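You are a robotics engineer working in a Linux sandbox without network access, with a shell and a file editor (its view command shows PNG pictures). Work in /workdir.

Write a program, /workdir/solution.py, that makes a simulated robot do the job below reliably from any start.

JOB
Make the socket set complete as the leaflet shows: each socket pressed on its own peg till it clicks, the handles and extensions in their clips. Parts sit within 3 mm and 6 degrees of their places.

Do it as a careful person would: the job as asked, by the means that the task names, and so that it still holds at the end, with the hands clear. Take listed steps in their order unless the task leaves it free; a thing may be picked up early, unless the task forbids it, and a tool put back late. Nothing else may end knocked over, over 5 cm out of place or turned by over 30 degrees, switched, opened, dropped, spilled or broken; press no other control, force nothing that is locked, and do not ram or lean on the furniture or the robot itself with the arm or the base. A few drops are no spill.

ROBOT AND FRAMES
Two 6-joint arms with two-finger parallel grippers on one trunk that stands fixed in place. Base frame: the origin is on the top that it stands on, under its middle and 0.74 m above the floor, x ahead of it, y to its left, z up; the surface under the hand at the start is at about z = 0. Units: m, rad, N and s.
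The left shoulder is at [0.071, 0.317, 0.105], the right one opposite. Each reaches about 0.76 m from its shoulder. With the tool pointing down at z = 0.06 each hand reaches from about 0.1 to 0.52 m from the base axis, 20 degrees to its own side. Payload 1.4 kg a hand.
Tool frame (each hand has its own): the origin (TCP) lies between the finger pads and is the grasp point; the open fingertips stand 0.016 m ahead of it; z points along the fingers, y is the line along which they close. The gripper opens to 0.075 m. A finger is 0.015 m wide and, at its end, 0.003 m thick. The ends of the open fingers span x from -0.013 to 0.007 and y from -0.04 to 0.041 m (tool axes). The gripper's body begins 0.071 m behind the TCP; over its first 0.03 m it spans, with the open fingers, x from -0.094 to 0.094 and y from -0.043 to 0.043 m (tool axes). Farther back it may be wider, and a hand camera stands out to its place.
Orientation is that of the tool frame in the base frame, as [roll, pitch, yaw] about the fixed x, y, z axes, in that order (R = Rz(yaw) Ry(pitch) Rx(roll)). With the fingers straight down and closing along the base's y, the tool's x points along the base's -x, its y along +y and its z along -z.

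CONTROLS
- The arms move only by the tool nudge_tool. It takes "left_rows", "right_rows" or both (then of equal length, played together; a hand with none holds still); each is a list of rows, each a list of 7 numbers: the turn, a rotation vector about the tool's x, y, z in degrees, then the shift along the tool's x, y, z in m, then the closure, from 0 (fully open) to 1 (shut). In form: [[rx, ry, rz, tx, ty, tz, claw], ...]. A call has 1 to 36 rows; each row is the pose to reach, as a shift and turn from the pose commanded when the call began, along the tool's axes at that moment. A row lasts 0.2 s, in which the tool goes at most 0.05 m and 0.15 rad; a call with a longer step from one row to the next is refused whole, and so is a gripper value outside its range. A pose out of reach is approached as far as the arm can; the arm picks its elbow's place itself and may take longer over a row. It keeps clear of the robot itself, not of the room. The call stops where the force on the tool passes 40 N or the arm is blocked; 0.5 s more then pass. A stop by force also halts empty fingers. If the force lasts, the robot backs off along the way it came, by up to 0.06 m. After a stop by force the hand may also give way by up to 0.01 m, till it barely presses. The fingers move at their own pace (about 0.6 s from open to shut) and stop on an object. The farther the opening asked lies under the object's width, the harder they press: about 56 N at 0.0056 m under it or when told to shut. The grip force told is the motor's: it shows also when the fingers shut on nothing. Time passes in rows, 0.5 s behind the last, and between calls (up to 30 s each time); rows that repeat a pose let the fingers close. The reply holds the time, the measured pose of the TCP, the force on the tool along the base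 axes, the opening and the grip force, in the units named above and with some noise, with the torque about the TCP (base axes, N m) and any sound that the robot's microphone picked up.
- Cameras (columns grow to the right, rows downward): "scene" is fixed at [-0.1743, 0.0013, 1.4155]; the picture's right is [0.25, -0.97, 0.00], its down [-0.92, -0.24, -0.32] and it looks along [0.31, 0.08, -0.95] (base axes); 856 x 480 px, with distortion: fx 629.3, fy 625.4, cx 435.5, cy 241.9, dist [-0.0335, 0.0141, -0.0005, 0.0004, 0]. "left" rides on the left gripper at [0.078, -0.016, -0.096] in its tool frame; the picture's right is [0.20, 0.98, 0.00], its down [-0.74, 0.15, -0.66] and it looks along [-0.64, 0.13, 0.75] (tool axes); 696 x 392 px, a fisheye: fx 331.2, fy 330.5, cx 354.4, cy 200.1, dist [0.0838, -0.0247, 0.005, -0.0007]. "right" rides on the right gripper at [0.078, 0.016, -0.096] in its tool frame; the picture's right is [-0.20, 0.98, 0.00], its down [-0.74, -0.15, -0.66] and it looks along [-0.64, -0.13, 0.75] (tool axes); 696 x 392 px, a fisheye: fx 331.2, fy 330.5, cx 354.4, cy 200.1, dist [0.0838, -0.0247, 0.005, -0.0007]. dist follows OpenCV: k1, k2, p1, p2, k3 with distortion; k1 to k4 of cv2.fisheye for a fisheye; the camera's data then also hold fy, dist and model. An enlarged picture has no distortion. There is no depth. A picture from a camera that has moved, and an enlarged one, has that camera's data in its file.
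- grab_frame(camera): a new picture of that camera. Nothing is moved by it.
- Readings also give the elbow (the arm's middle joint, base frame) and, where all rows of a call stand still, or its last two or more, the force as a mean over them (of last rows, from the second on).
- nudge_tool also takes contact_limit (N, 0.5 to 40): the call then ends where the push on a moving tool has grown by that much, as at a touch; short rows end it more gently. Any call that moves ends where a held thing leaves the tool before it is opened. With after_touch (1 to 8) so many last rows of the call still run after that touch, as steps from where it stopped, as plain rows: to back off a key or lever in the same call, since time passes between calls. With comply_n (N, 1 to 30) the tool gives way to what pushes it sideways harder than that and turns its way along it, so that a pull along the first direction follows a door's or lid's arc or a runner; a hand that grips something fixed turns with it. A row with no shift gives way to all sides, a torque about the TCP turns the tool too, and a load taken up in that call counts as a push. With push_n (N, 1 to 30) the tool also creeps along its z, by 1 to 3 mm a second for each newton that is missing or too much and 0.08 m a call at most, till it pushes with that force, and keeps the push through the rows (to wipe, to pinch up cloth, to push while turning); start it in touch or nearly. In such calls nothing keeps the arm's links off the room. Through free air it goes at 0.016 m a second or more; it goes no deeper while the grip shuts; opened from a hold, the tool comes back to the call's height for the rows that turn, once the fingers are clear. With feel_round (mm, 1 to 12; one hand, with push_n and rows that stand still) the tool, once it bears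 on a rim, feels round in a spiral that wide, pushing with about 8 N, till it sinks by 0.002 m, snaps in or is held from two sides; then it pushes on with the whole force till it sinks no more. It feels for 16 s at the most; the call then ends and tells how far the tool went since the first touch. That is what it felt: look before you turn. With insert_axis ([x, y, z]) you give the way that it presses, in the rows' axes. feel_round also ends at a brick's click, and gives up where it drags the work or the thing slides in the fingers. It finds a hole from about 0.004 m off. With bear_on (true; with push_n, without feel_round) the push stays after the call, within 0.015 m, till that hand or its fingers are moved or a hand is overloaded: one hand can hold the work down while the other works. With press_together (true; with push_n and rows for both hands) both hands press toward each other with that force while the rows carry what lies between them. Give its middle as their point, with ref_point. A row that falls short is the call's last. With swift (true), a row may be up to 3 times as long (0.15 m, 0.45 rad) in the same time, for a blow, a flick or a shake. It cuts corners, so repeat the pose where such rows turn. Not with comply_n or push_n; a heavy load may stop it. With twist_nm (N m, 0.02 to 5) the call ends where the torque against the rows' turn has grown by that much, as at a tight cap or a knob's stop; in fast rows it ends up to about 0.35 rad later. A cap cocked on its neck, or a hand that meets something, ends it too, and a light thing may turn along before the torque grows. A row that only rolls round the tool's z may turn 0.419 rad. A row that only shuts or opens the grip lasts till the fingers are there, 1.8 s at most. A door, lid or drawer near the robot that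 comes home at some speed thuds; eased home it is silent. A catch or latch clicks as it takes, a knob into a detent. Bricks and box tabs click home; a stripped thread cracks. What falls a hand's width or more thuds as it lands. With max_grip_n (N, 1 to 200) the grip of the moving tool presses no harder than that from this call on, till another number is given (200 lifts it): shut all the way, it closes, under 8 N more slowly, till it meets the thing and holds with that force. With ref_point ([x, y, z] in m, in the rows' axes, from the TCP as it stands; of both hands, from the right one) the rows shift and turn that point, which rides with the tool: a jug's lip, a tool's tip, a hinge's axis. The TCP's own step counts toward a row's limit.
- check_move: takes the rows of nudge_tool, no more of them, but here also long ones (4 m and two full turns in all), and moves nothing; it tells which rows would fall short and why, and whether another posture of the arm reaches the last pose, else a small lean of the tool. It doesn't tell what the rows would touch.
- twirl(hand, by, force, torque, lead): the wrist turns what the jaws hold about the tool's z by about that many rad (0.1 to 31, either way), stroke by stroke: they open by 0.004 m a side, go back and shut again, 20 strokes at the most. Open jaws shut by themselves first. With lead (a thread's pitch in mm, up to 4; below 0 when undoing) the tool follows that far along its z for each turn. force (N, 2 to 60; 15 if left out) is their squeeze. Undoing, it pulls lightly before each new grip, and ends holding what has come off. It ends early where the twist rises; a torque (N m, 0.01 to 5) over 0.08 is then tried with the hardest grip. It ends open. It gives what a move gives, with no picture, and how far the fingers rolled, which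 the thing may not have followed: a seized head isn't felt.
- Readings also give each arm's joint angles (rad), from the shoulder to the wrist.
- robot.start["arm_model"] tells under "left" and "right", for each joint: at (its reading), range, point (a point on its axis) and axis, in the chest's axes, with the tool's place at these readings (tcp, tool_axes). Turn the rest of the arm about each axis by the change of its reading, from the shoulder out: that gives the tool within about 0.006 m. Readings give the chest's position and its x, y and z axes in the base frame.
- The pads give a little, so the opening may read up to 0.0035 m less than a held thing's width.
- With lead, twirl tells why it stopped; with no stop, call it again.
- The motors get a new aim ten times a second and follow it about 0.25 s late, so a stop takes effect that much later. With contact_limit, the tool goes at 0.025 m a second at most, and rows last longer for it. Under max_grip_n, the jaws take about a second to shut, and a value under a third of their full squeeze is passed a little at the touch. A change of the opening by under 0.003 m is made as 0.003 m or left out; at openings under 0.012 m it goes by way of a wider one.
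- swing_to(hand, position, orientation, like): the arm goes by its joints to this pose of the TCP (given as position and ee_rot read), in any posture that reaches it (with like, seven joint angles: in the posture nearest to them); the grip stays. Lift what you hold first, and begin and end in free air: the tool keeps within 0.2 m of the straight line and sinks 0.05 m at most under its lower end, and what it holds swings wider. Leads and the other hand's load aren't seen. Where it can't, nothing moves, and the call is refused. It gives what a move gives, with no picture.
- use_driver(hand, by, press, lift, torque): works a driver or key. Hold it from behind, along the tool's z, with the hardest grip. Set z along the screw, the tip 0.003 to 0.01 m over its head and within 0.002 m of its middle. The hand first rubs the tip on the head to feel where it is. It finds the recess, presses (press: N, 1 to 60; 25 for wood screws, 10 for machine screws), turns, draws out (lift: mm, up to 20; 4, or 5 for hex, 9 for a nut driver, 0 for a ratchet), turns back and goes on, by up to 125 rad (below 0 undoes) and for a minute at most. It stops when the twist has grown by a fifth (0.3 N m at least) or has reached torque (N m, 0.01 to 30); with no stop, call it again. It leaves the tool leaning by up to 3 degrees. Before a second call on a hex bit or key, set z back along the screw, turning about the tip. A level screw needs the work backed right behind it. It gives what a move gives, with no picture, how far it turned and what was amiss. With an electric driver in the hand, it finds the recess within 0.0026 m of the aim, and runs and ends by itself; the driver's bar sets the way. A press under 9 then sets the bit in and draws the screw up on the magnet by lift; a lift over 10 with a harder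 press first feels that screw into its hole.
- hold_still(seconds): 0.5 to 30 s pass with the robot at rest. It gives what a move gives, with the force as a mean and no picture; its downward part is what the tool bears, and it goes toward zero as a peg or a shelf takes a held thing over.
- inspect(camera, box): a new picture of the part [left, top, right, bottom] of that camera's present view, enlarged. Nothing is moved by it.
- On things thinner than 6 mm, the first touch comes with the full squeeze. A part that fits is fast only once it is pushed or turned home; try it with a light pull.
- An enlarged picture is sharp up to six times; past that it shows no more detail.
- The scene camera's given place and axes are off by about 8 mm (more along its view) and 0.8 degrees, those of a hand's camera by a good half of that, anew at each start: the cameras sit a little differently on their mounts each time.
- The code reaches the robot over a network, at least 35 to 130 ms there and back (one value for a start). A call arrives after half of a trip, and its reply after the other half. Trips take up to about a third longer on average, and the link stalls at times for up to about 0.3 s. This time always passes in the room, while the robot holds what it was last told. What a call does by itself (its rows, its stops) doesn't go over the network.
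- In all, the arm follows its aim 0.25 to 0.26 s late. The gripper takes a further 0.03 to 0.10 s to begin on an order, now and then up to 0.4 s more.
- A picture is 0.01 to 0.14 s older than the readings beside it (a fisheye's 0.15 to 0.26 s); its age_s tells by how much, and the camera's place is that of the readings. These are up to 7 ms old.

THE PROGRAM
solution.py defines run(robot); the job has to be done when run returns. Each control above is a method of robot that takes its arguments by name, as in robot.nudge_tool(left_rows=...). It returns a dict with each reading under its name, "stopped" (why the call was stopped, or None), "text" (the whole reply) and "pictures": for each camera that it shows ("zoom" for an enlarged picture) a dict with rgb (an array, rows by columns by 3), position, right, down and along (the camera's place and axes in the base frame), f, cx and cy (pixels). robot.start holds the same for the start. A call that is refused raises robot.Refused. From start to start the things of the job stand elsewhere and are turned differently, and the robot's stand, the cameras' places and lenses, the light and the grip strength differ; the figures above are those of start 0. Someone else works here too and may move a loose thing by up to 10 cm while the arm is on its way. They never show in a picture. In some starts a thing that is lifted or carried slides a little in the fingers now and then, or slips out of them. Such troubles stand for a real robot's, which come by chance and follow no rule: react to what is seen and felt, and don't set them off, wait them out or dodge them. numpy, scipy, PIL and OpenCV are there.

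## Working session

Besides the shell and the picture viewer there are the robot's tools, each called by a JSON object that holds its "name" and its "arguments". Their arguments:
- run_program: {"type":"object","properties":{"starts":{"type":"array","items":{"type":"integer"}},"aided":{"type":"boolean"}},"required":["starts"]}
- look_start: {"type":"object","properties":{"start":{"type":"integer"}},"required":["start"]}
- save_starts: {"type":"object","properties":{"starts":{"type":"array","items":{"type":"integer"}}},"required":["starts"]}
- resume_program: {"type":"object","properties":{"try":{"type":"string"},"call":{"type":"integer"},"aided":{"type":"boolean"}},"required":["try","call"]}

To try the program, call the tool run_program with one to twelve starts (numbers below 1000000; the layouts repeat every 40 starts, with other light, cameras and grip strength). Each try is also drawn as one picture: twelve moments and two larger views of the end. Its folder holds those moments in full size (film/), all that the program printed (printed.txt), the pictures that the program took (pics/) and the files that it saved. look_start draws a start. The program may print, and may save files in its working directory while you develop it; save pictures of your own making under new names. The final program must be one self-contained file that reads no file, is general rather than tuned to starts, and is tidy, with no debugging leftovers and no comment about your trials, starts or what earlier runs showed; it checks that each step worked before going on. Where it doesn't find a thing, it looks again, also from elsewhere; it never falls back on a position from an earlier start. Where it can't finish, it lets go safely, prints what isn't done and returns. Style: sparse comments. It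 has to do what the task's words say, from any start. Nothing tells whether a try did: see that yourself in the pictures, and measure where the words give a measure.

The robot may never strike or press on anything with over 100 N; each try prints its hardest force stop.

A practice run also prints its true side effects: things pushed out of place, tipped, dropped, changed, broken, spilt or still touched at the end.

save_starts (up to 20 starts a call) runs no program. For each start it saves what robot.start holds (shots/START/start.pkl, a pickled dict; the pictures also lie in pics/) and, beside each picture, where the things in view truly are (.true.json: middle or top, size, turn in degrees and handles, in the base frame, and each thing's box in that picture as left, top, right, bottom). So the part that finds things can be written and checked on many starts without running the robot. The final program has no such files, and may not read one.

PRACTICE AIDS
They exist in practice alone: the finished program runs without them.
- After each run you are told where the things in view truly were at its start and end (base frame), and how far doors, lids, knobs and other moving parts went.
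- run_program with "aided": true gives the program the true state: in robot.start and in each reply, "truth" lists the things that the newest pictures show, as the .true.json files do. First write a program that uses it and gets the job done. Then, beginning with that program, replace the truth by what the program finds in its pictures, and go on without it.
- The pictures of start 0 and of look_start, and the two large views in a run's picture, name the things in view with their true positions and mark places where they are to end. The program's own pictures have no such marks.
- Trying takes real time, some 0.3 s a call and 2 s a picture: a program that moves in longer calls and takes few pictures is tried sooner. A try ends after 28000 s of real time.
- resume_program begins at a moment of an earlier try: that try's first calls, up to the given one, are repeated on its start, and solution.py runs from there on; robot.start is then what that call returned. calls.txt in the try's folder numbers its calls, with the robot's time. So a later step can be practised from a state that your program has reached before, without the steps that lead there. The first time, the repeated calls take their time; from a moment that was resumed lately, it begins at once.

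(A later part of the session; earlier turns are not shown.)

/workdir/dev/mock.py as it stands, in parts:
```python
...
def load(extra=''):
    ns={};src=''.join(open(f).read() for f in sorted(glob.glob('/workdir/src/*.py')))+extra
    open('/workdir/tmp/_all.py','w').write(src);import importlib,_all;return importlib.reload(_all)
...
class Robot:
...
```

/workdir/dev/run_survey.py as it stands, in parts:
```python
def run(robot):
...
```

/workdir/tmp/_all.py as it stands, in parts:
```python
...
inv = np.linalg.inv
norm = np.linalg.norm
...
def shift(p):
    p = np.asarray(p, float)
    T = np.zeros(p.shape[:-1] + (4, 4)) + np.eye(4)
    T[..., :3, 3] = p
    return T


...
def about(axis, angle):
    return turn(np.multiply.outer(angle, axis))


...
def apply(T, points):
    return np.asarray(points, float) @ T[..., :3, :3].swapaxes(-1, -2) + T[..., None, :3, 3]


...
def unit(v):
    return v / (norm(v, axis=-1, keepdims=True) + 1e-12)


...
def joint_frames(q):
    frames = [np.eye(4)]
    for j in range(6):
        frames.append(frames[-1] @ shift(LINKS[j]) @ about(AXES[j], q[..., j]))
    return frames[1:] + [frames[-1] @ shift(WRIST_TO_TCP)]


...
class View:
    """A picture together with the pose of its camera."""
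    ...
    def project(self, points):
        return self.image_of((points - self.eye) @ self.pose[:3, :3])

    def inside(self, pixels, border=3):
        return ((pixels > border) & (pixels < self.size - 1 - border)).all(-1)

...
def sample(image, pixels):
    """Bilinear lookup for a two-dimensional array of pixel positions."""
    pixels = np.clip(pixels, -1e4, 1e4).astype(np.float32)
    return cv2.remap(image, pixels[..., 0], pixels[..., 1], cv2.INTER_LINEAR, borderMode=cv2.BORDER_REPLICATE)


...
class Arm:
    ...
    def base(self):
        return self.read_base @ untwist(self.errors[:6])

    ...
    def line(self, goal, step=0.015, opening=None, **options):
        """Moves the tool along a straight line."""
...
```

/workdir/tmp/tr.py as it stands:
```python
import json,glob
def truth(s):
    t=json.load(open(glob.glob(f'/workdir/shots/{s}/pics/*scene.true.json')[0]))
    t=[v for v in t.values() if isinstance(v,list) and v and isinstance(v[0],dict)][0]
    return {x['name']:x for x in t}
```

{"name": "run_program", "arguments": {"starts": [40,52,55,73,105], "aided": true}}

```text
start 40: the program crashed; ended at 147 s after 72 calls; force stops 0; side effects: none; picture: runs/015_start40/film.png
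truly, at the start (base frame, m): socket holder middle [0.267, 0.187, 0.018], turned -95.0 degrees; ratchet handle middle [0.374, 0.636, 0.017], turned -2.0 degrees; short extension middle [0.468, -0.165, 0.01], turned -117.0 degrees; long extension middle [0.287, -0.26, 0.009], turned 2.0 degrees; spinner handle middle [0.445, 0.507, 0.013], turned -113.0 degrees; red-banded socket middle [0.222, 0.426, 0.021], turned -90.0 degrees; orange-banded socket middle [0.149, -0.202, 0.021], turned 10.0 degrees; yellow-banded socket middle [0.296, 0.497, 0.021], turned 79.0 degrees; green-banded socket middle [0.285, -0.113, 0.021], turned 86.0 degrees; teal-banded socket middle [0.362, 0.552, 0.019], turned -141.0 degrees; blue-banded socket middle [0.156, -0.041, 0.019], turned -64.0 degrees; purple-banded socket middle [0.128, 0.504, 0.019], turned -39.0 degrees; pink-banded socket middle [0.399, -0.059, 0.019], turned 177.0 degrees; brown-banded socket middle [0.117, 0.454, 0.019], turned -64.0 degrees; white-banded socket middle [0.211, -0.071, 0.019], turned -86.0 degrees; black-banded socket middle [0.186, 0.571, 0.019], turned 136.0 degrees
truly, at the end (base frame, m): socket holder middle [0.267, 0.187, 0.018], turned -95.0 degrees; ratchet handle middle [0.374, 0.636, 0.017], turned -2.0 degrees; short extension middle [0.468, -0.165, 0.01], turned -117.0 degrees; long extension middle [0.287, -0.26, 0.009], turned 2.0 degrees; spinner handle middle [0.445, 0.507, 0.013], turned -113.0 degrees; red-banded socket middle [0.222, 0.426, 0.021], turned -90.0 degrees; orange-banded socket middle [0.149, -0.202, 0.021], turned 10.0 degrees; yellow-banded socket middle [0.296, 0.497, 0.021], turned 79.0 degrees; green-banded socket middle [0.285, -0.113, 0.021], turned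 86.0 degrees; teal-banded socket middle [0.362, 0.552, 0.019], turned -141.0 degrees; purple-banded socket middle [0.128, 0.504, 0.019], turned -39.0 degrees; pink-banded socket middle [0.399, -0.059, 0.019], turned 177.0 degrees; brown-banded socket middle [0.117, 0.454, 0.019], turned -64.0 degrees; white-banded socket middle [0.211, -0.071, 0.019], turned -86.0 degrees; black-banded socket middle [0.186, 0.571, 0.019], turned 136.0 degrees; grey-banded socket middle [0.218, -0.206, 0.019], turned 133.0 degrees
real 79.07625484466553
Traceback (most recent call last):
  File "solution.py", line 812, in run
    L.survey()
    ~~~~~~~~^^
  File "solution.py", line 801, in survey
    for view in self.tour(arm, stops):
                ~~~~~~~~~^^^^^^^^^^^^
  File "solution.py", line 741, in tour
    self.travel(arm, stop, 5 * MM)
    ~~~~~~~~~~~^^^^^^^^^^^^^^^^^^^
  File "solution.py", line 712, in travel
    arm.swing(self.world.route(arm, goal, opening, self.rng), opening)
    ~~~~~~~~~^^^^^^^^^^^^^^^^^^^^^^^^^^^^^^^^^^^^^^^^^^^^^^^^^^^^^^^^^
  File "solution.py", line 523, in swing
    self.follow(path[1:], opening)
    ~~~~~~~~~~~^^^^^^^^^^^^^^^^^^^
  File "solution.py", line 503, in follow
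    self.send(aims + aims[-1:], opening, **options)
    ~~~~~~~~~^^^^^^^^^^^^^^^^^^^^^^^^^^^^^^^^^^^^^^
  File "solution.py", line 493, in send
    raise Trouble(f'the {self.hand} arm stopped: {self.reply["stopped"] or "short of its aim"}')
<run_path>.Trouble: the right arm stopped: stopped in row 10 (right hand): the arm was blocked (forearm on something outside); the commanded pose is now the measured one

start 52: the program crashed; ended at 113 s after 62 calls; force stops 0; side effects: none; picture: runs/015_start52/film.png
truly, at the start (base frame, m): socket holder middle [0.288, 0.084, 0.018], turned -87.0 degrees; ratchet handle middle [0.264, 0.569, 0.017], turned 1.0 degrees; short extension middle [0.348, -0.236, 0.01], turned -82.0 degrees; long extension middle [0.319, -0.367, 0.009], turned -16.0 degrees; spinner handle middle [0.401, 0.398, 0.013], turned -90.0 degrees; red-banded socket middle [0.153, 0.314, 0.021], turned -91.0 degrees; orange-banded socket middle [0.175, -0.294, 0.021], turned -22.0 degrees; yellow-banded socket middle [0.276, 0.388, 0.021], turned 103.0 degrees; green-banded socket middle [0.287, -0.234, 0.021], turned 74.0 degrees; teal-banded socket middle [0.335, 0.473, 0.019], turned -135.0 degrees; blue-banded socket middle [0.083, -0.076, 0.019], turned -67.0 degrees; purple-banded socket middle [0.152, 0.418, 0.019], turned 9.0 degrees; pink-banded socket middle [0.39, -0.149, 0.019], turned 156.0 degrees; brown-banded socket middle [0.218, 0.399, 0.019], turned -54.0 degrees; white-banded socket middle [0.133, -0.156, 0.019], turned -71.0 degrees; black-banded socket middle [0.219, 0.472, 0.019], turned 74.0 degrees
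truly, at the end (base frame, m): socket holder middle [0.288, 0.084, 0.018], turned -87.0 degrees; ratchet handle middle [0.264, 0.569, 0.017], turned 1.0 degrees; short extension middle [0.348, -0.236, 0.01], turned -82.0 degrees; long extension middle [0.319, -0.367, 0.009], turned -16.0 degrees; spinner handle middle [0.401, 0.398, 0.013], turned -90.0 degrees; red-banded socket middle [0.153, 0.314, 0.021], turned -91.0 degrees; orange-banded socket middle [0.175, -0.294, 0.021], turned -22.0 degrees; yellow-banded socket middle [0.276, 0.388, 0.021], turned 103.0 degrees; green-banded socket middle [0.287, -0.234, 0.021], turned 74.0 degrees; teal-banded socket middle [0.335, 0.473, 0.019], turned -135.0 degrees; blue-banded socket middle [0.083, -0.076, 0.019], turned -67.0 degrees; purple-banded socket middle [0.152, 0.418, 0.019], turned 9.0 degrees; pink-banded socket middle [0.39, -0.149, 0.019], turned 156.0 degrees; brown-banded socket middle [0.218, 0.399, 0.019], turned -54.0 degrees; white-banded socket middle [0.133, -0.156, 0.019], turned -71.0 degrees; black-banded socket middle [0.219, 0.472, 0.019], turned 74.0 degrees
real 64.23272395133972
Traceback (most recent call last):
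  File "solution.py", line 812, in run
    L.survey()
    ~~~~~~~~^^
  File "solution.py", line 801, in survey
    for view in self.tour(arm, stops):
                ~~~~~~~~~^^^^^^^^^^^^
  File "solution.py", line 741, in tour
    self.travel(arm, stop, 5 * MM)
    ~~~~~~~~~~~^^^^^^^^^^^^^^^^^^^
  File "solution.py", line 712, in travel
    arm.swing(self.world.route(arm, goal, opening, self.rng), opening)
    ~~~~~~~~~^^^^^^^^^^^^^^^^^^^^^^^^^^^^^^^^^^^^^^^^^^^^^^^^^^^^^^^^^
  File "solution.py", line 523, in swing
    self.follow(path[1:], opening)
    ~~~~~~~~~~~^^^^^^^^^^^^^^^^^^^
  File "solution.py", line 503, in follow
    self.send(aims + aims[-1:], opening, **options)
    ~~~~~~~~~^^^^^^^^^^^^^^^^^^^^^^^^^^^^^^^^^^^^^^
  File "solution.py", line 493, in send
    raise Trouble(f'the {self.hand} arm stopped: {self.reply["stopped"] or "short of its aim"}')
<run_path>.Trouble: the right arm stopped: stopped in row 6 (right hand): the arm was blocked; the commanded pose is now the measured one

start 55: the program ran to its end; ended at 208 s after 115 calls; force stops 0; side effects: none; picture: runs/015_start55/film.png
truly, at the start (base frame, m): socket holder middle [0.276, -0.224, 0.018], turned -85.0 degrees; ratchet handle middle [0.245, 0.243, 0.017], turned -13.0 degrees; short extension middle [0.355, -0.583, 0.01], turned -83.0 degrees; long extension middle [0.323, -0.666, 0.009], turned -1.0 degrees; spinner handle middle [0.513, 0.058, 0.013], turned -115.0 degrees; red-banded socket middle [0.152, 0.02, 0.021], turned -71.0 degrees; orange-banded socket middle [0.096, -0.535, 0.021], turned 28.0 degrees; yellow-banded socket middle [0.279, 0.099, 0.021], turned 68.0 degrees; green-banded socket middle [0.3, -0.523, 0.021], turned 75.0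 degrees; teal-banded socket middle [0.342, 0.152, 0.019], turned -137.0 degrees; blue-banded socket middle [0.168, -0.483, 0.019], turned -103.0 degrees; purple-banded socket middle [0.156, 0.088, 0.019], turned 19.0 degrees; pink-banded socket middle [0.368, -0.457, 0.019], turned -177.0 degrees; brown-banded socket middle [0.08, -0.038, 0.019], turned -12.0 degrees; white-banded socket middle [0.161, -0.533, 0.019], turned -72.0 degrees; black-banded socket middle [0.281, 0.161, 0.019], turned 118.0 degrees
truly, at the end (base frame, m): socket holder middle [0.276, -0.224, 0.018], turned -85.0 degrees; ratchet handle middle [0.245, 0.243, 0.017], turned -13.0 degrees; short extension middle [0.355, -0.583, 0.01], turned -83.0 degrees; long extension middle [0.323, -0.666, 0.009], turned -1.0 degrees; spinner handle middle [0.513, 0.058, 0.013], turned -115.0 degrees; red-banded socket middle [0.152, 0.02, 0.021], turned -71.0 degrees; orange-banded socket middle [0.096, -0.535, 0.021], turned 28.0 degrees; yellow-banded socket middle [0.279, 0.099, 0.021], turned 68.0 degrees; green-banded socket middle [0.3, -0.523, 0.021], turned 75.0 degrees; teal-banded socket middle [0.342, 0.152, 0.019], turned -137.0 degrees; blue-banded socket middle [0.168, -0.483, 0.019], turned -103.0 degrees; purple-banded socket middle [0.156, 0.088, 0.019], turned 19.0 degrees; pink-banded socket middle [0.368, -0.457, 0.019], turned -177.0 degrees; brown-banded socket middle [0.08, -0.038, 0.019], turned -12.0 degrees; white-banded socket middle [0.161, -0.533, 0.019], turned -72.0 degrees; black-banded socket middle [0.281, 0.161, 0.019], turned 118.0 degrees
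views 53 need 16 565
real 111.37225103378296

start 73: the program crashed; ended at 113 s after 63 calls; force stops 0; side effects: none; picture: runs/015_start73/film.png
truly, at the start (base frame, m): socket holder middle [0.267, 0.081, 0.018], turned -85.0 degrees; ratchet handle middle [0.305, 0.546, 0.017], turned 2.0 degrees; short extension middle [0.426, -0.207, 0.01], turned -97.0 degrees; long extension middle [0.312, -0.335, 0.009], turned 0.0 degrees; spinner handle middle [0.483, 0.327, 0.013], turned -108.0 degrees; red-banded socket middle [0.154, 0.337, 0.021], turned -78.0 degrees; orange-banded socket middle [0.115, -0.16, 0.021], turned 26.0 degrees; yellow-banded socket middle [0.221, 0.313, 0.021], turned 80.0 degrees; green-banded socket middle [0.281, -0.234, 0.021], turned 95.0 degrees; teal-banded socket middle [0.453, 0.485, 0.019], turned -106.0 degrees; blue-banded socket middle [0.178, -0.164, 0.019], turned -95.0 degrees; purple-banded socket middle [0.24, 0.48, 0.019], turned -5.0 degrees; pink-banded socket middle [0.371, -0.164, 0.019], turned 126.0 degrees; brown-banded socket middle [0.309, 0.415, 0.019], turned -20.0 degrees; white-banded socket middle [0.181, -0.256, 0.019], turned -55.0 degrees; black-banded socket middle [0.196, 0.447, 0.019], turned 127.0 degrees
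truly, at the end (base frame, m): socket holder middle [0.267, 0.081, 0.018], turned -85.0 degrees; ratchet handle middle [0.305, 0.546, 0.017], turned 2.0 degrees; short extension middle [0.426, -0.207, 0.01], turned -97.0 degrees; long extension middle [0.312, -0.335, 0.009], turned 0.0 degrees; spinner handle middle [0.483, 0.327, 0.013], turned -108.0 degrees; red-banded socket middle [0.154, 0.337, 0.021], turned -78.0 degrees; orange-banded socket middle [0.115, -0.16, 0.021], turned 26.0 degrees; yellow-banded socket middle [0.221, 0.313, 0.021], turned 80.0 degrees; green-banded socket middle [0.281, -0.234, 0.021], turned 95.0 degrees; teal-banded socket middle [0.453, 0.485, 0.019], turned -106.0 degrees; blue-banded socket middle [0.178, -0.164, 0.019], turned -95.0 degrees; purple-banded socket middle [0.24, 0.48, 0.019], turned -5.0 degrees; pink-banded socket middle [0.371, -0.164, 0.019], turned 126.0 degrees; brown-banded socket middle [0.309, 0.415, 0.019], turned -20.0 degrees; white-banded socket middle [0.181, -0.256, 0.019], turned -55.0 degrees; black-banded socket middle [0.196, 0.447, 0.019], turned 127.0 degrees
real 64.02711296081543
Traceback (most recent call last):
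  File "solution.py", line 812, in run
    L.survey()
    ~~~~~~~~^^
  File "solution.py", line 801, in survey
    for view in self.tour(arm, stops):
                ~~~~~~~~~^^^^^^^^^^^^
  File "solution.py", line 741, in tour
    self.travel(arm, stop, 5 * MM)
    ~~~~~~~~~~~^^^^^^^^^^^^^^^^^^^
  File "solution.py", line 712, in travel
    arm.swing(self.world.route(arm, goal, opening, self.rng), opening)
    ~~~~~~~~~^^^^^^^^^^^^^^^^^^^^^^^^^^^^^^^^^^^^^^^^^^^^^^^^^^^^^^^^^
  File "solution.py", line 523, in swing
    self.follow(path[1:], opening)
    ~~~~~~~~~~~^^^^^^^^^^^^^^^^^^^
  File "solution.py", line 503, in follow
    self.send(aims + aims[-1:], opening, **options)
    ~~~~~~~~~^^^^^^^^^^^^^^^^^^^^^^^^^^^^^^^^^^^^^^
  File "solution.py", line 493, in send
    raise Trouble(f'the {self.hand} arm stopped: {self.reply["stopped"] or "short of its aim"}')
<run_path>.Trouble: the right arm stopped: stopped in row 7 (right hand): the arm was blocked; the commanded pose is now the measured one

start 105: the program ran to its end; ended at 222 s after 118 calls; force stops 0; side effects: none; picture: runs/015_start105/film.png
truly, at the start (base frame, m): socket holder middle [0.361, -0.21, 0.018], turned -87.0 degrees; ratchet handle middle [0.37, 0.265, 0.017], turned 7.0 degrees; short extension middle [0.438, -0.54, 0.01], turned -66.0 degrees; long extension middle [0.408, -0.651, 0.009], turned 4.0 degrees; spinner handle middle [0.432, 0.083, 0.013], turned -83.0 degrees; red-banded socket middle [0.117, -0.037, 0.021], turned -85.0 degrees; orange-banded socket middle [0.146, -0.557, 0.021], turned -41.0 degrees; yellow-banded socket middle [0.153, 0.049, 0.021], turned 98.0 degrees; green-banded socket middle [0.161, -0.485, 0.021], turned 42.0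 degrees; teal-banded socket middle [0.365, 0.177, 0.019], turned -124.0 degrees; blue-banded socket middle [0.169, -0.408, 0.019], turned -85.0 degrees; purple-banded socket middle [0.133, 0.13, 0.019], turned 14.0 degrees; pink-banded socket middle [0.444, -0.459, 0.019], turned 133.0 degrees; brown-banded socket middle [0.221, 0.1, 0.019], turned -30.0 degrees; white-banded socket middle [0.339, -0.53, 0.019], turned -73.0 degrees; black-banded socket middle [0.181, 0.165, 0.019], turned 74.0 degrees
truly, at the end (base frame, m): socket holder middle [0.361, -0.21, 0.018], turned -87.0 degrees; ratchet handle middle [0.37, 0.265, 0.017], turned 7.0 degrees; short extension middle [0.438, -0.54, 0.01], turned -66.0 degrees; long extension middle [0.408, -0.651, 0.009], turned 4.0 degrees; spinner handle middle [0.432, 0.083, 0.013], turned -83.0 degrees; red-banded socket middle [0.117, -0.037, 0.021], turned -85.0 degrees; orange-banded socket middle [0.146, -0.557, 0.021], turned -41.0 degrees; yellow-banded socket middle [0.153, 0.049, 0.021], turned 98.0 degrees; green-banded socket middle [0.161, -0.485, 0.021], turned 42.0 degrees; teal-banded socket middle [0.365, 0.177, 0.019], turned -124.0 degrees; blue-banded socket middle [0.169, -0.408, 0.019], turned -85.0 degrees; purple-banded socket middle [0.133, 0.13, 0.019], turned 14.0 degrees; pink-banded socket middle [0.444, -0.459, 0.019], turned 133.0 degrees; brown-banded socket middle [0.221, 0.1, 0.019], turned -30.0 degrees; white-banded socket middle [0.339, -0.53, 0.019], turned -73.0 degrees; black-banded socket middle [0.181, 0.165, 0.019], turned 74.0 degrees
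views 54 need 3 598
real 117.56976366043091
```

```bash
cd /workdir; ls runs/015_start40 runs/015_start40/film; for s in 40 52 73; do tail -2 runs/015_start$s/calls.txt | cut -c1-200; done; python - <<'E'
import cv2,glob,numpy as np
ims=[]
for s in (40,52,73):
    f=sorted(glob.glob(f'/workdir/runs/015_start{s}/film/*'));im=cv2.imread(f'/workdir/runs/015_start{s}/film.png');print(im.shape)
    h,w=im.shape[:2];ims.append(cv2.resize(im[int(h*0.56):],None,fx=1300/w,fy=1300/w,interpolation=cv2.INTER_AREA))
cv2.imwrite('/workdir/tmp/a.png',np.vstack(ims))
E
```

```text
runs/015_start40:
calls.txt
film
film.png
log.pkl
pics
printed.txt
solution.py

runs/015_start40/film:
00_0s.png
01_11s.png
02_21s.png
03_36s.png
04_55s.png
05_71s.png
06_77s.png
07_90s.png
08_112s.png
09_128s.png
10_137s.png
11_147s.png
71 144.7 s grab_frame
72 147.3 s nudge_tool
61 110.8 s grab_frame
62 112.7 s nudge_tool
62 111.3 s grab_frame
63 113.1 s nudge_tool
(1000, 1280, 3)
(1000, 1280, 3)
(1000, 1280, 3)
```

View /workdir/tmp/a.png

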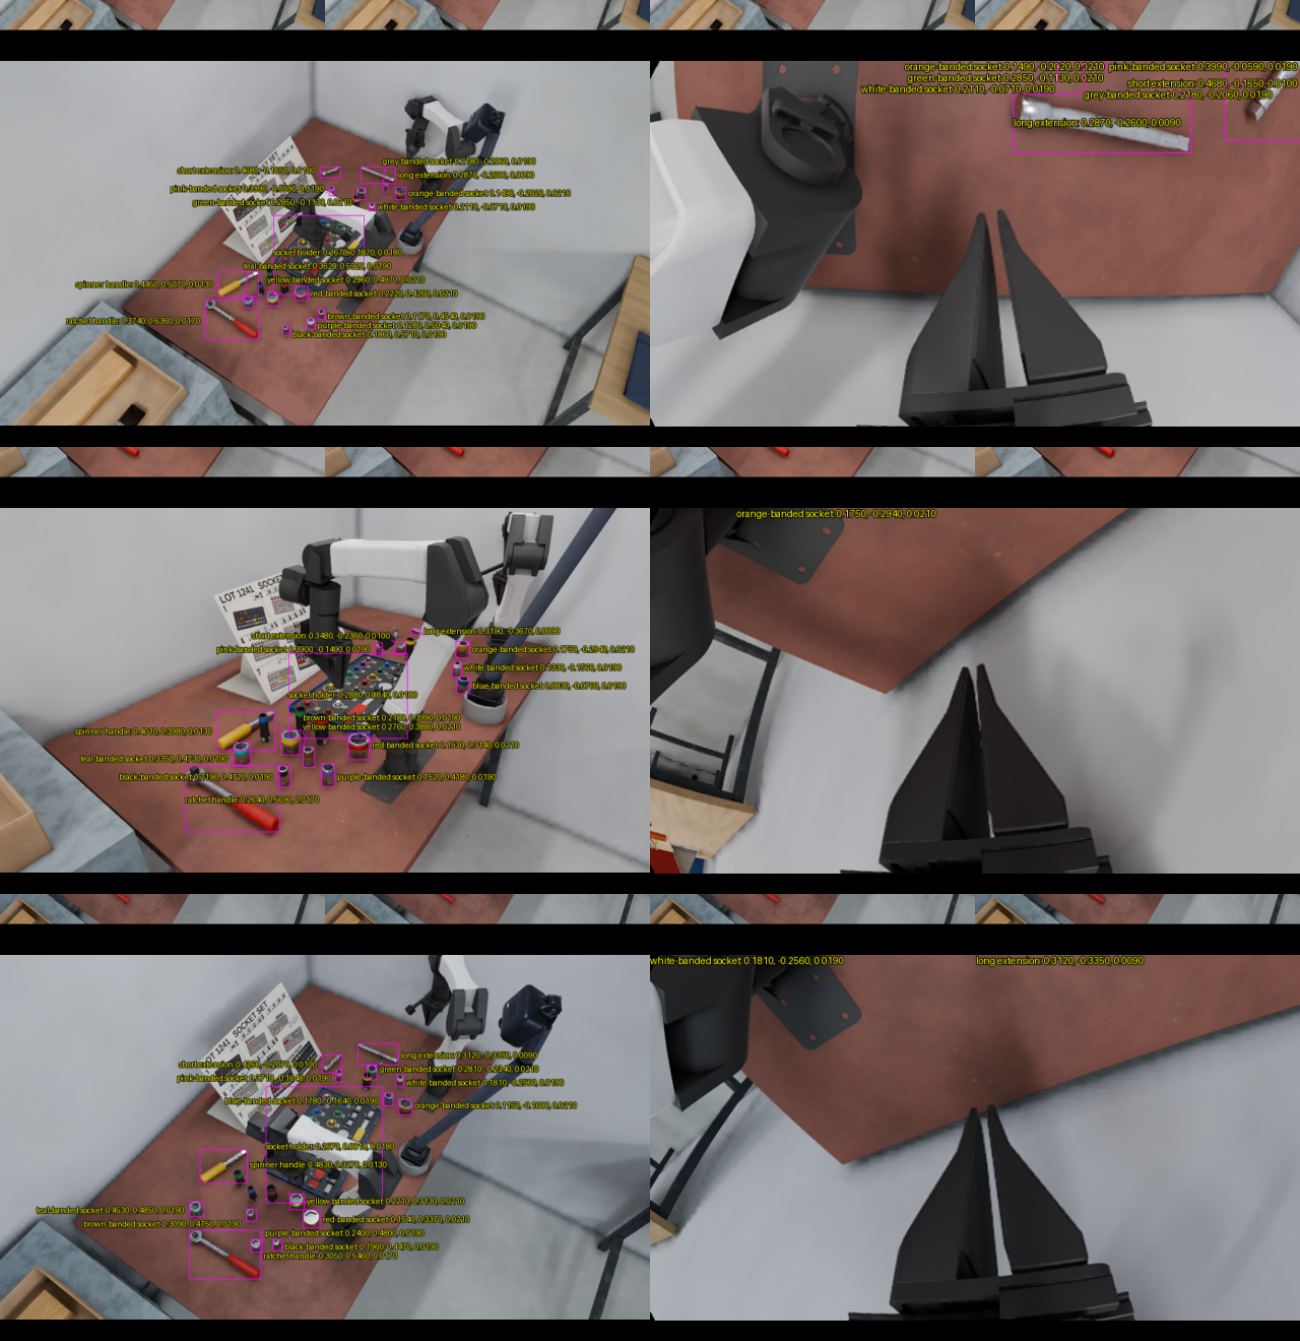

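```bash
cd /workdir; cat > dev/data.py <<'E'
import sys;sys.path[:0]=['/workdir/dev','/workdir/tmp']
from mock import *
import cv2
def views(M,run):
    D=pickle.load(open(f'/workdir/runs/{run}/log.pkl','rb'));out=[]
    for v in D['views']:
        w=M.View.__new__(M.View);w.lens=v['lens'];w.rgb=v['rgb'];w.size=np.array(w.rgb.shape[1::-1]);w.pose=v['pose'];w.tool=v['tool'];w.hand=v['hand'];w.joints=v['joints'];out.append(w)
    n=int(run.split('start')[1])%40;T=truth(n);H=T['socket holder']
    Ht=M.shift(np.array(H['centre'])*[1,1,0])@M.about(M.Z,H['yaw']*M.DEG);G=D['holder']@M.inv(Ht)
    return out,D,G,T
E
python - <<'E'
import sys;sys.path[:0]=['dev'];from data import *
M=load();ims=[]
for run in('015_start40','015_start55'):
    V,D,G,T=views(M,run);hy=T['socket holder']['centre'][1]
    x,y=np.meshgrid(np.arange(0.8,-0.15,-0.002),hy+np.arange(0.75,-0.75,-0.002),indexing='ij');P=M.apply(G,np.stack([x,y,0*x],-1))
    st=[]
    for v in V:
        px=v.project(P);im=M.sample(v.rgb,px).astype(np.float32);ok=v.inside(px)&(M.norm(P-v.eye,axis=-1)<0.5)&~((px[...,1]>150)&(abs(px[...,0]-350)<(px[...,1]-110)*0.7));im[~ok]=np.nan;st.append(im)
    o=np.nan_to_num(np.nanmedian(st,0)).astype(np.uint8)[:,:,::-1].copy()
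    for k in(-.65,-.6,.6,.65): cv2.line(o,(int((0.75-k)/.002),0),(int((0.75-k)/.002),475),(0,255,255))
    ims.append(o)
cv2.imwrite('tmp/a.png',np.hstack(ims))
E
```

```text
<stdin>:9: RuntimeWarning: All-NaN slice encountered
```

View /workdir/tmp/a.png

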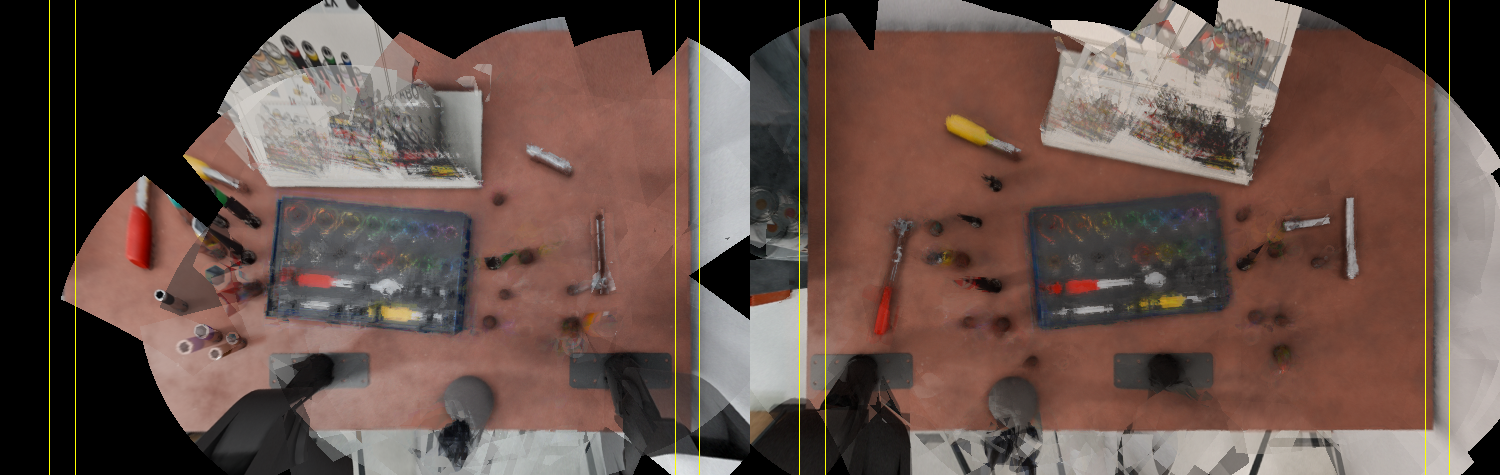

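```bash
cd /workdir; cat > tmp/armshape.py <<'E'
import sys;sys.path[:0]=['dev'];from data import *
M=load();ims=[]
cands=[]
for n in range(40):
    r=Robot(M,n);v=M.View(r.start['pictures']['scene'])
    for h,a in r.arms.items():
        F=[a.base@f for f in M.joint_frames(a.joints)];c=(F[2][:3,3]+F[3][:3,3])/2;ax=F[1][:3,1];d=M.unit(v.eye-c)
        if v.inside(v.project(np.array([F[2][:3,3],F[3][:3,3],F[6][:3,3]])),10).all(): cands.append((abs(d@ax),n,h,v,F,v.lens['f']/M.norm(v.eye-c)))
cands.sort(key=lambda c:-c[0])
for s,n,h,v,F,res in cands[:3]:
    o=F[0][:3,3];ux=F[0][:3,0];x,z=np.meshgrid(np.arange(-0.1,0.55,0.00125),np.arange(0.37,-0.12,-0.00125))
    im=M.sample(v.rgb,v.project(o+x[...,None]*ux+z[...,None]*M.Z))[:,:,::-1].copy()
    for f in F:
        p=f[:3,3]-o;cv2.circle(im,(int((p@ux+.1)/.00125),int((.37-p[2])/.00125)),4,(0,0,255),-1)
    for k in range(0,520,40): cv2.line(im,(k,0),(k,8),(0,255,255));cv2.line(im,(0,k),(8,k),(0,255,255))
    cv2.putText(im,f'{n} {h} {s:.2f}',(15,25),0,.6,(0,255,255));ims.append(im)
cv2.imwrite('tmp/a.png',np.hstack(ims))
E
python tmp/armshape.py
```

```text
(no output)
```

View /workdir/tmp/a.png

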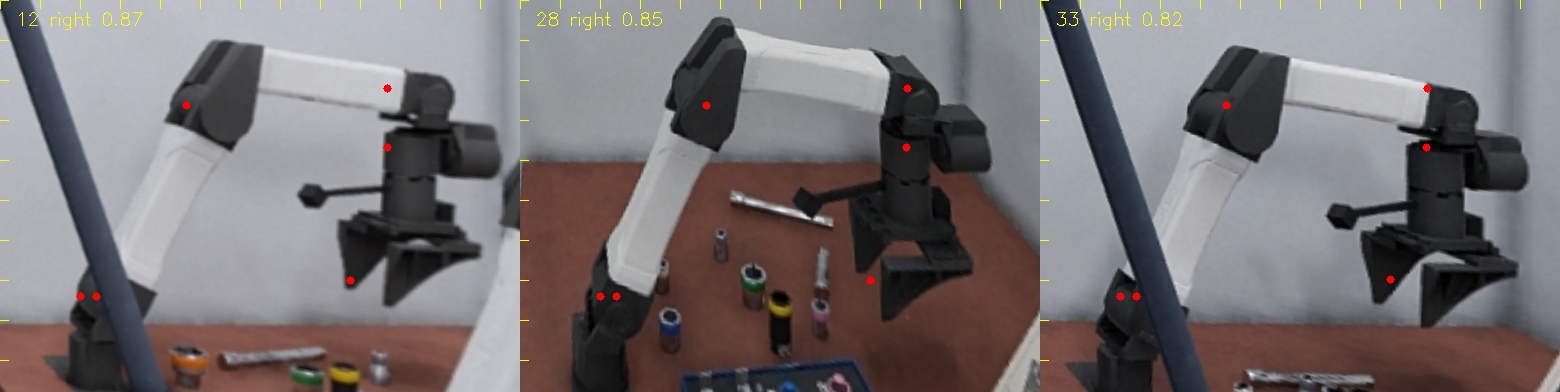

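```bash
cd /workdir; ls; ls src dev tmp runs; cat src/a_geom.py src/b_model.py
```

```text
dev
mk.sh
pics
runs
shots
solution.py
src
start0
tmp
dev:
base.py
cam.py
data.py
exp1.py
exp2.py
exp3.py
exp4.py
exp5.py
exp6.py
exp7.py
kin.py
mock.py
run_survey.py
track.py

runs:
002_start1
004_start7
005_start11
006_start11
007_start11
008_start12
009_start0
009_start11
009_start13
009_start2
009_start25
009_start6
010_start0
010_start13
010_start15
010_start25
010_start29
010_start4
011_start0
011_start11
012_start3
012_start7
013_start3
014_start105
014_start142
014_start40
014_start52
014_start55
014_start69
014_start73
015_start105
015_start40
015_start52
015_start55
015_start73

src:
a_geom.py
b_model.py
c_vision.py
e_arm.py
f_world.py
h_look.py

tmp:
_all.py
a.png
armshape.py
ba.py
cal.pkl
cal1.py
cal2.py
cal3.py
ed.py
geo.py
grip.py
hys.pkl
hys.py
hys2.py
kfit.py
kfit2.py
kin.py
mont.py
o1.txt
o2.txt
pnp.pkl
q.pkl
rect.py
room.py
sheet.py
sheet0.png
sheet16.png
sheet24.png
sheet32.png
sheet8.png
stats.py
stiff.py
t1.py
t_look.py
t_scene.py
tr.py
ws.py
"""Completes the socket set with both arms, guided by the hand cameras.

Poses are 4x4 matrices. Each arm is calibrated against the printed holder, so that both work in the holder's world.
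"""
from dataclasses import dataclass

import cv2
import numpy as np
from scipy.optimize import least_squares
from scipy.spatial.transform import Rotation

MM = 1e-3
DEG = np.pi / 180
X, Y, Z = np.eye(3)
inv = np.linalg.inv
norm = np.linalg.norm


class Trouble(Exception):
    """A step did not work; the part in hand, if any, is still to be dealt with."""


# ---------------------------------------------------------------- poses and kinematics

def shift(p):
    p = np.asarray(p, float)
    T = np.zeros(p.shape[:-1] + (4, 4)) + np.eye(4)
    T[..., :3, 3] = p
    return T


def turn(v):
    v = np.asarray(v, float)
    T = shift(0 * v)
    T[..., :3, :3] = Rotation.from_rotvec(v.reshape(-1, 3)).as_matrix().reshape(v.shape + (3,))
    return T


def about(axis, angle):
    return turn(np.multiply.outer(angle, axis))


def untwist(v):
    return shift(v[..., :3]) @ turn(v[..., 3:])


def twist(T):
    v = Rotation.from_matrix(T[..., :3, :3].reshape(-1, 3, 3)).as_rotvec()
    return np.concatenate([T[..., :3, 3], v.reshape(T.shape[:-2] + (3,))], -1)


def apply(T, points):
    return np.asarray(points, float) @ T[..., :3, :3].swapaxes(-1, -2) + T[..., None, :3, 3]


def at(T, point):
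    return T[..., :3, :3] @ np.asarray(point, float) + T[..., :3, 3]


def unit(v):
    return v / (norm(v, axis=-1, keepdims=True) + 1e-12)


def grid(*axes):
    return np.stack(np.meshgrid(*axes, indexing='ij'), -1).reshape(-1, len(axes))


def downward(p, yaw, tilt):
    """Tool pose at p with the fingers down, tilted towards the heading yaw."""
    return shift(p) @ about(Z, yaw) @ about(Y, np.pi - tilt)


LINKS = np.array([[0, 0, 0], [0.02, 0, 0], [0, 0, 0.264], [-0.06, 0, 0.245], [0, 0, 0.074], [0, 0, 0]])
AXES = (Z, Y, Y, Y, X, Z)
WRIST_TO_TCP = np.array([0.044, 0, 0.1663])
LOWEST = np.array([-2.583, -1.536, 0.035, -1.536, -1.536, -2.059])
HIGHEST = np.array([2.583, 2.059, 3.054, 1.536, 1.536, 2.059])


def joint_frames(q):
    frames = [np.eye(4)]
    for j in range(6):
        frames.append(frames[-1] @ shift(LINKS[j]) @ about(AXES[j], q[..., j]))
    return frames[1:] + [frames[-1] @ shift(WRIST_TO_TCP)]


def forward(q):
    return joint_frames(q)[-1]


def inverse(T):
    """Joint angles for tool poses in the arm's own frame; NaN where out of reach."""
    wrist = at(T, -WRIST_TO_TCP)
    q1 = np.arctan2(wrist[..., 1], wrist[..., 0])
    M = about(Z, -q1) @ T
    pitch = np.arctan2(M[..., 0, 2], M[..., 2, 2]) % (2 * np.pi)
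    x = norm(wrist[..., :2], axis=-1) - LINKS[1, 0] - LINKS[4, 2] * np.sin(pitch)
    z = wrist[..., 2] - LINKS[4, 2] * np.cos(pitch)
    upper, fore = norm(LINKS[2:4], axis=1)
    cosine = (x * x + z * z - upper ** 2 - fore ** 2) / (2 * upper * fore)
    bend = np.arccos(np.where(abs(cosine) < 0.98, cosine, np.nan))
    q2 = np.arctan2(x, z) - np.arctan2(fore * np.sin(bend), upper + fore * np.cos(bend))
    q3 = bend + np.arctan2(-LINKS[3, 0], LINKS[3, 2])
    q5 = -np.arcsin(np.clip(M[..., 1, 2], -1, 1))
    return np.stack([q1, q2, q3, pitch - q2 - q3, q5, np.arctan2(M[..., 1, 0], M[..., 1, 1])], -1)


def joint_room(q):
    return np.nan_to_num(np.minimum(q - LOWEST, HIGHEST - q).min(-1), nan=-1.0)


# ---------------------------------------------------------------- the set

COLOURS = dict(red=(190, 45, 40), orange=(215, 120, 40), yellow=(210, 180, 60), green=(55, 140, 70),
               teal=(55, 160, 155), blue=(45, 90, 175), purple=(115, 70, 155), pink=(205, 130, 155),
               brown=(115, 72, 45), white=(205, 208, 205), black=(28, 28, 28), grey=(115, 122, 128),
               plate=(62, 65, 66), steel=(165, 172, 178), rim=(35, 65, 115))
HOLDER_HALF = np.array([185, 112]) * MM
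PLATE = 12 * MM
PEG_RADIUS = 6 * MM
PEG_TOP = 25 * MM
TALLEST = 80 * MM


@dataclass(eq=False)
class Part:
    """A solid of revolution about its own z axis, as (from, to, radius, colour) sections."""
    name: str
    sections: list
    home: np.ndarray
    pose: np.ndarray = None
    seated: bool = False

    @property
    def length(self):
        return self.sections[-1][1]

    @property
    def radius(self):
        return max(section[2] for section in self.sections)

    @property
    def middle(self):
        return at(self.pose, Z * self.length / 2)


class Socket(Part):
    def __init__(self, colour, size, u, v, deep=False):
        height = 66 if deep else 42 if size >= 24 else 38
        top = 0.665 * size + 1
        foot = min(max(top, 11), 15)
        body = 'black' if deep else 'steel'
        sections = [(0, height - 22, foot, body), (height - 22, height - 14, top, body),
                    (height - 14, height - 2.8, top + 0.12, colour), (height - 2.8, height, top, body)]
        super().__init__(f'{"deep " if deep else ""}{colour} socket', [(a * MM, b * MM, r * MM, c) for a, b, r, c in sections],
                         shift([u * MM, v * MM, PLATE]))
        self.colour, self.deep, self.top_radius = colour, deep, top * MM


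class Tool(Part):
    def __init__(self, name, sections, u, v, height, clips, grips):
        super().__init__(name, [(a * MM, b * MM, r * MM, c) for a, b, r, c in sections],
                         shift([u * MM, v * MM, height * MM]) @ about(Y, np.pi / 2) @ about(Z, np.pi))
        self.clips, self.grips = np.array(clips) * MM, np.array(grips) * MM


def make_parts():
    """All parts in the leaflet's order, with their homes in the holder's frame."""
    back_row = zip(('red', 'orange', 'yellow', 'green', 'teal', 'blue', 'purple', 'pink'),
                   (32, 30, 27, 24, 22, 19, 17, 15), (-150.6, -96.75, -46.15, 0.45, 43.7, 83.7, 120.3, 154.4))
    front_row = zip(('brown', 'white', 'black', 'grey', 'red', 'yellow', 'green', 'blue'),
                    (14, 13, 12, 10, 21, 19, 17, 13), (np.arange(8) - 3.5) * 43.33)
    return ([Socket(colour, size, u, 78) for colour, size, u in back_row]
            + [Socket(colour, size, u, 14, deep=u > 0) for colour, size, u in front_row]
            + [Tool('ratchet handle', [(0, 98, 12.5, 'red'), (98, 194, 7.3, 'steel'), (194, 230, 18, 'steel')],
                    -170.3, -38, 26, (30, 170), (125,)),
               Tool('short extension', [(0, 20, 11, 'steel'), (20, 90, 7.3, 'steel')], 78.9, -38, 24, (28, 62), (45,)),
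               Tool('spinner handle', [(0, 80, 13, 'yellow'), (80, 160, 7.3, 'steel')], 7.8, -84, 26, (25, 125), (60,)),
               Tool('long extension', [(0, 20, 11, 'steel'), (20, 160, 7.3, 'steel')], -168.2, -84, 24, (34, 124), (80,))])
```

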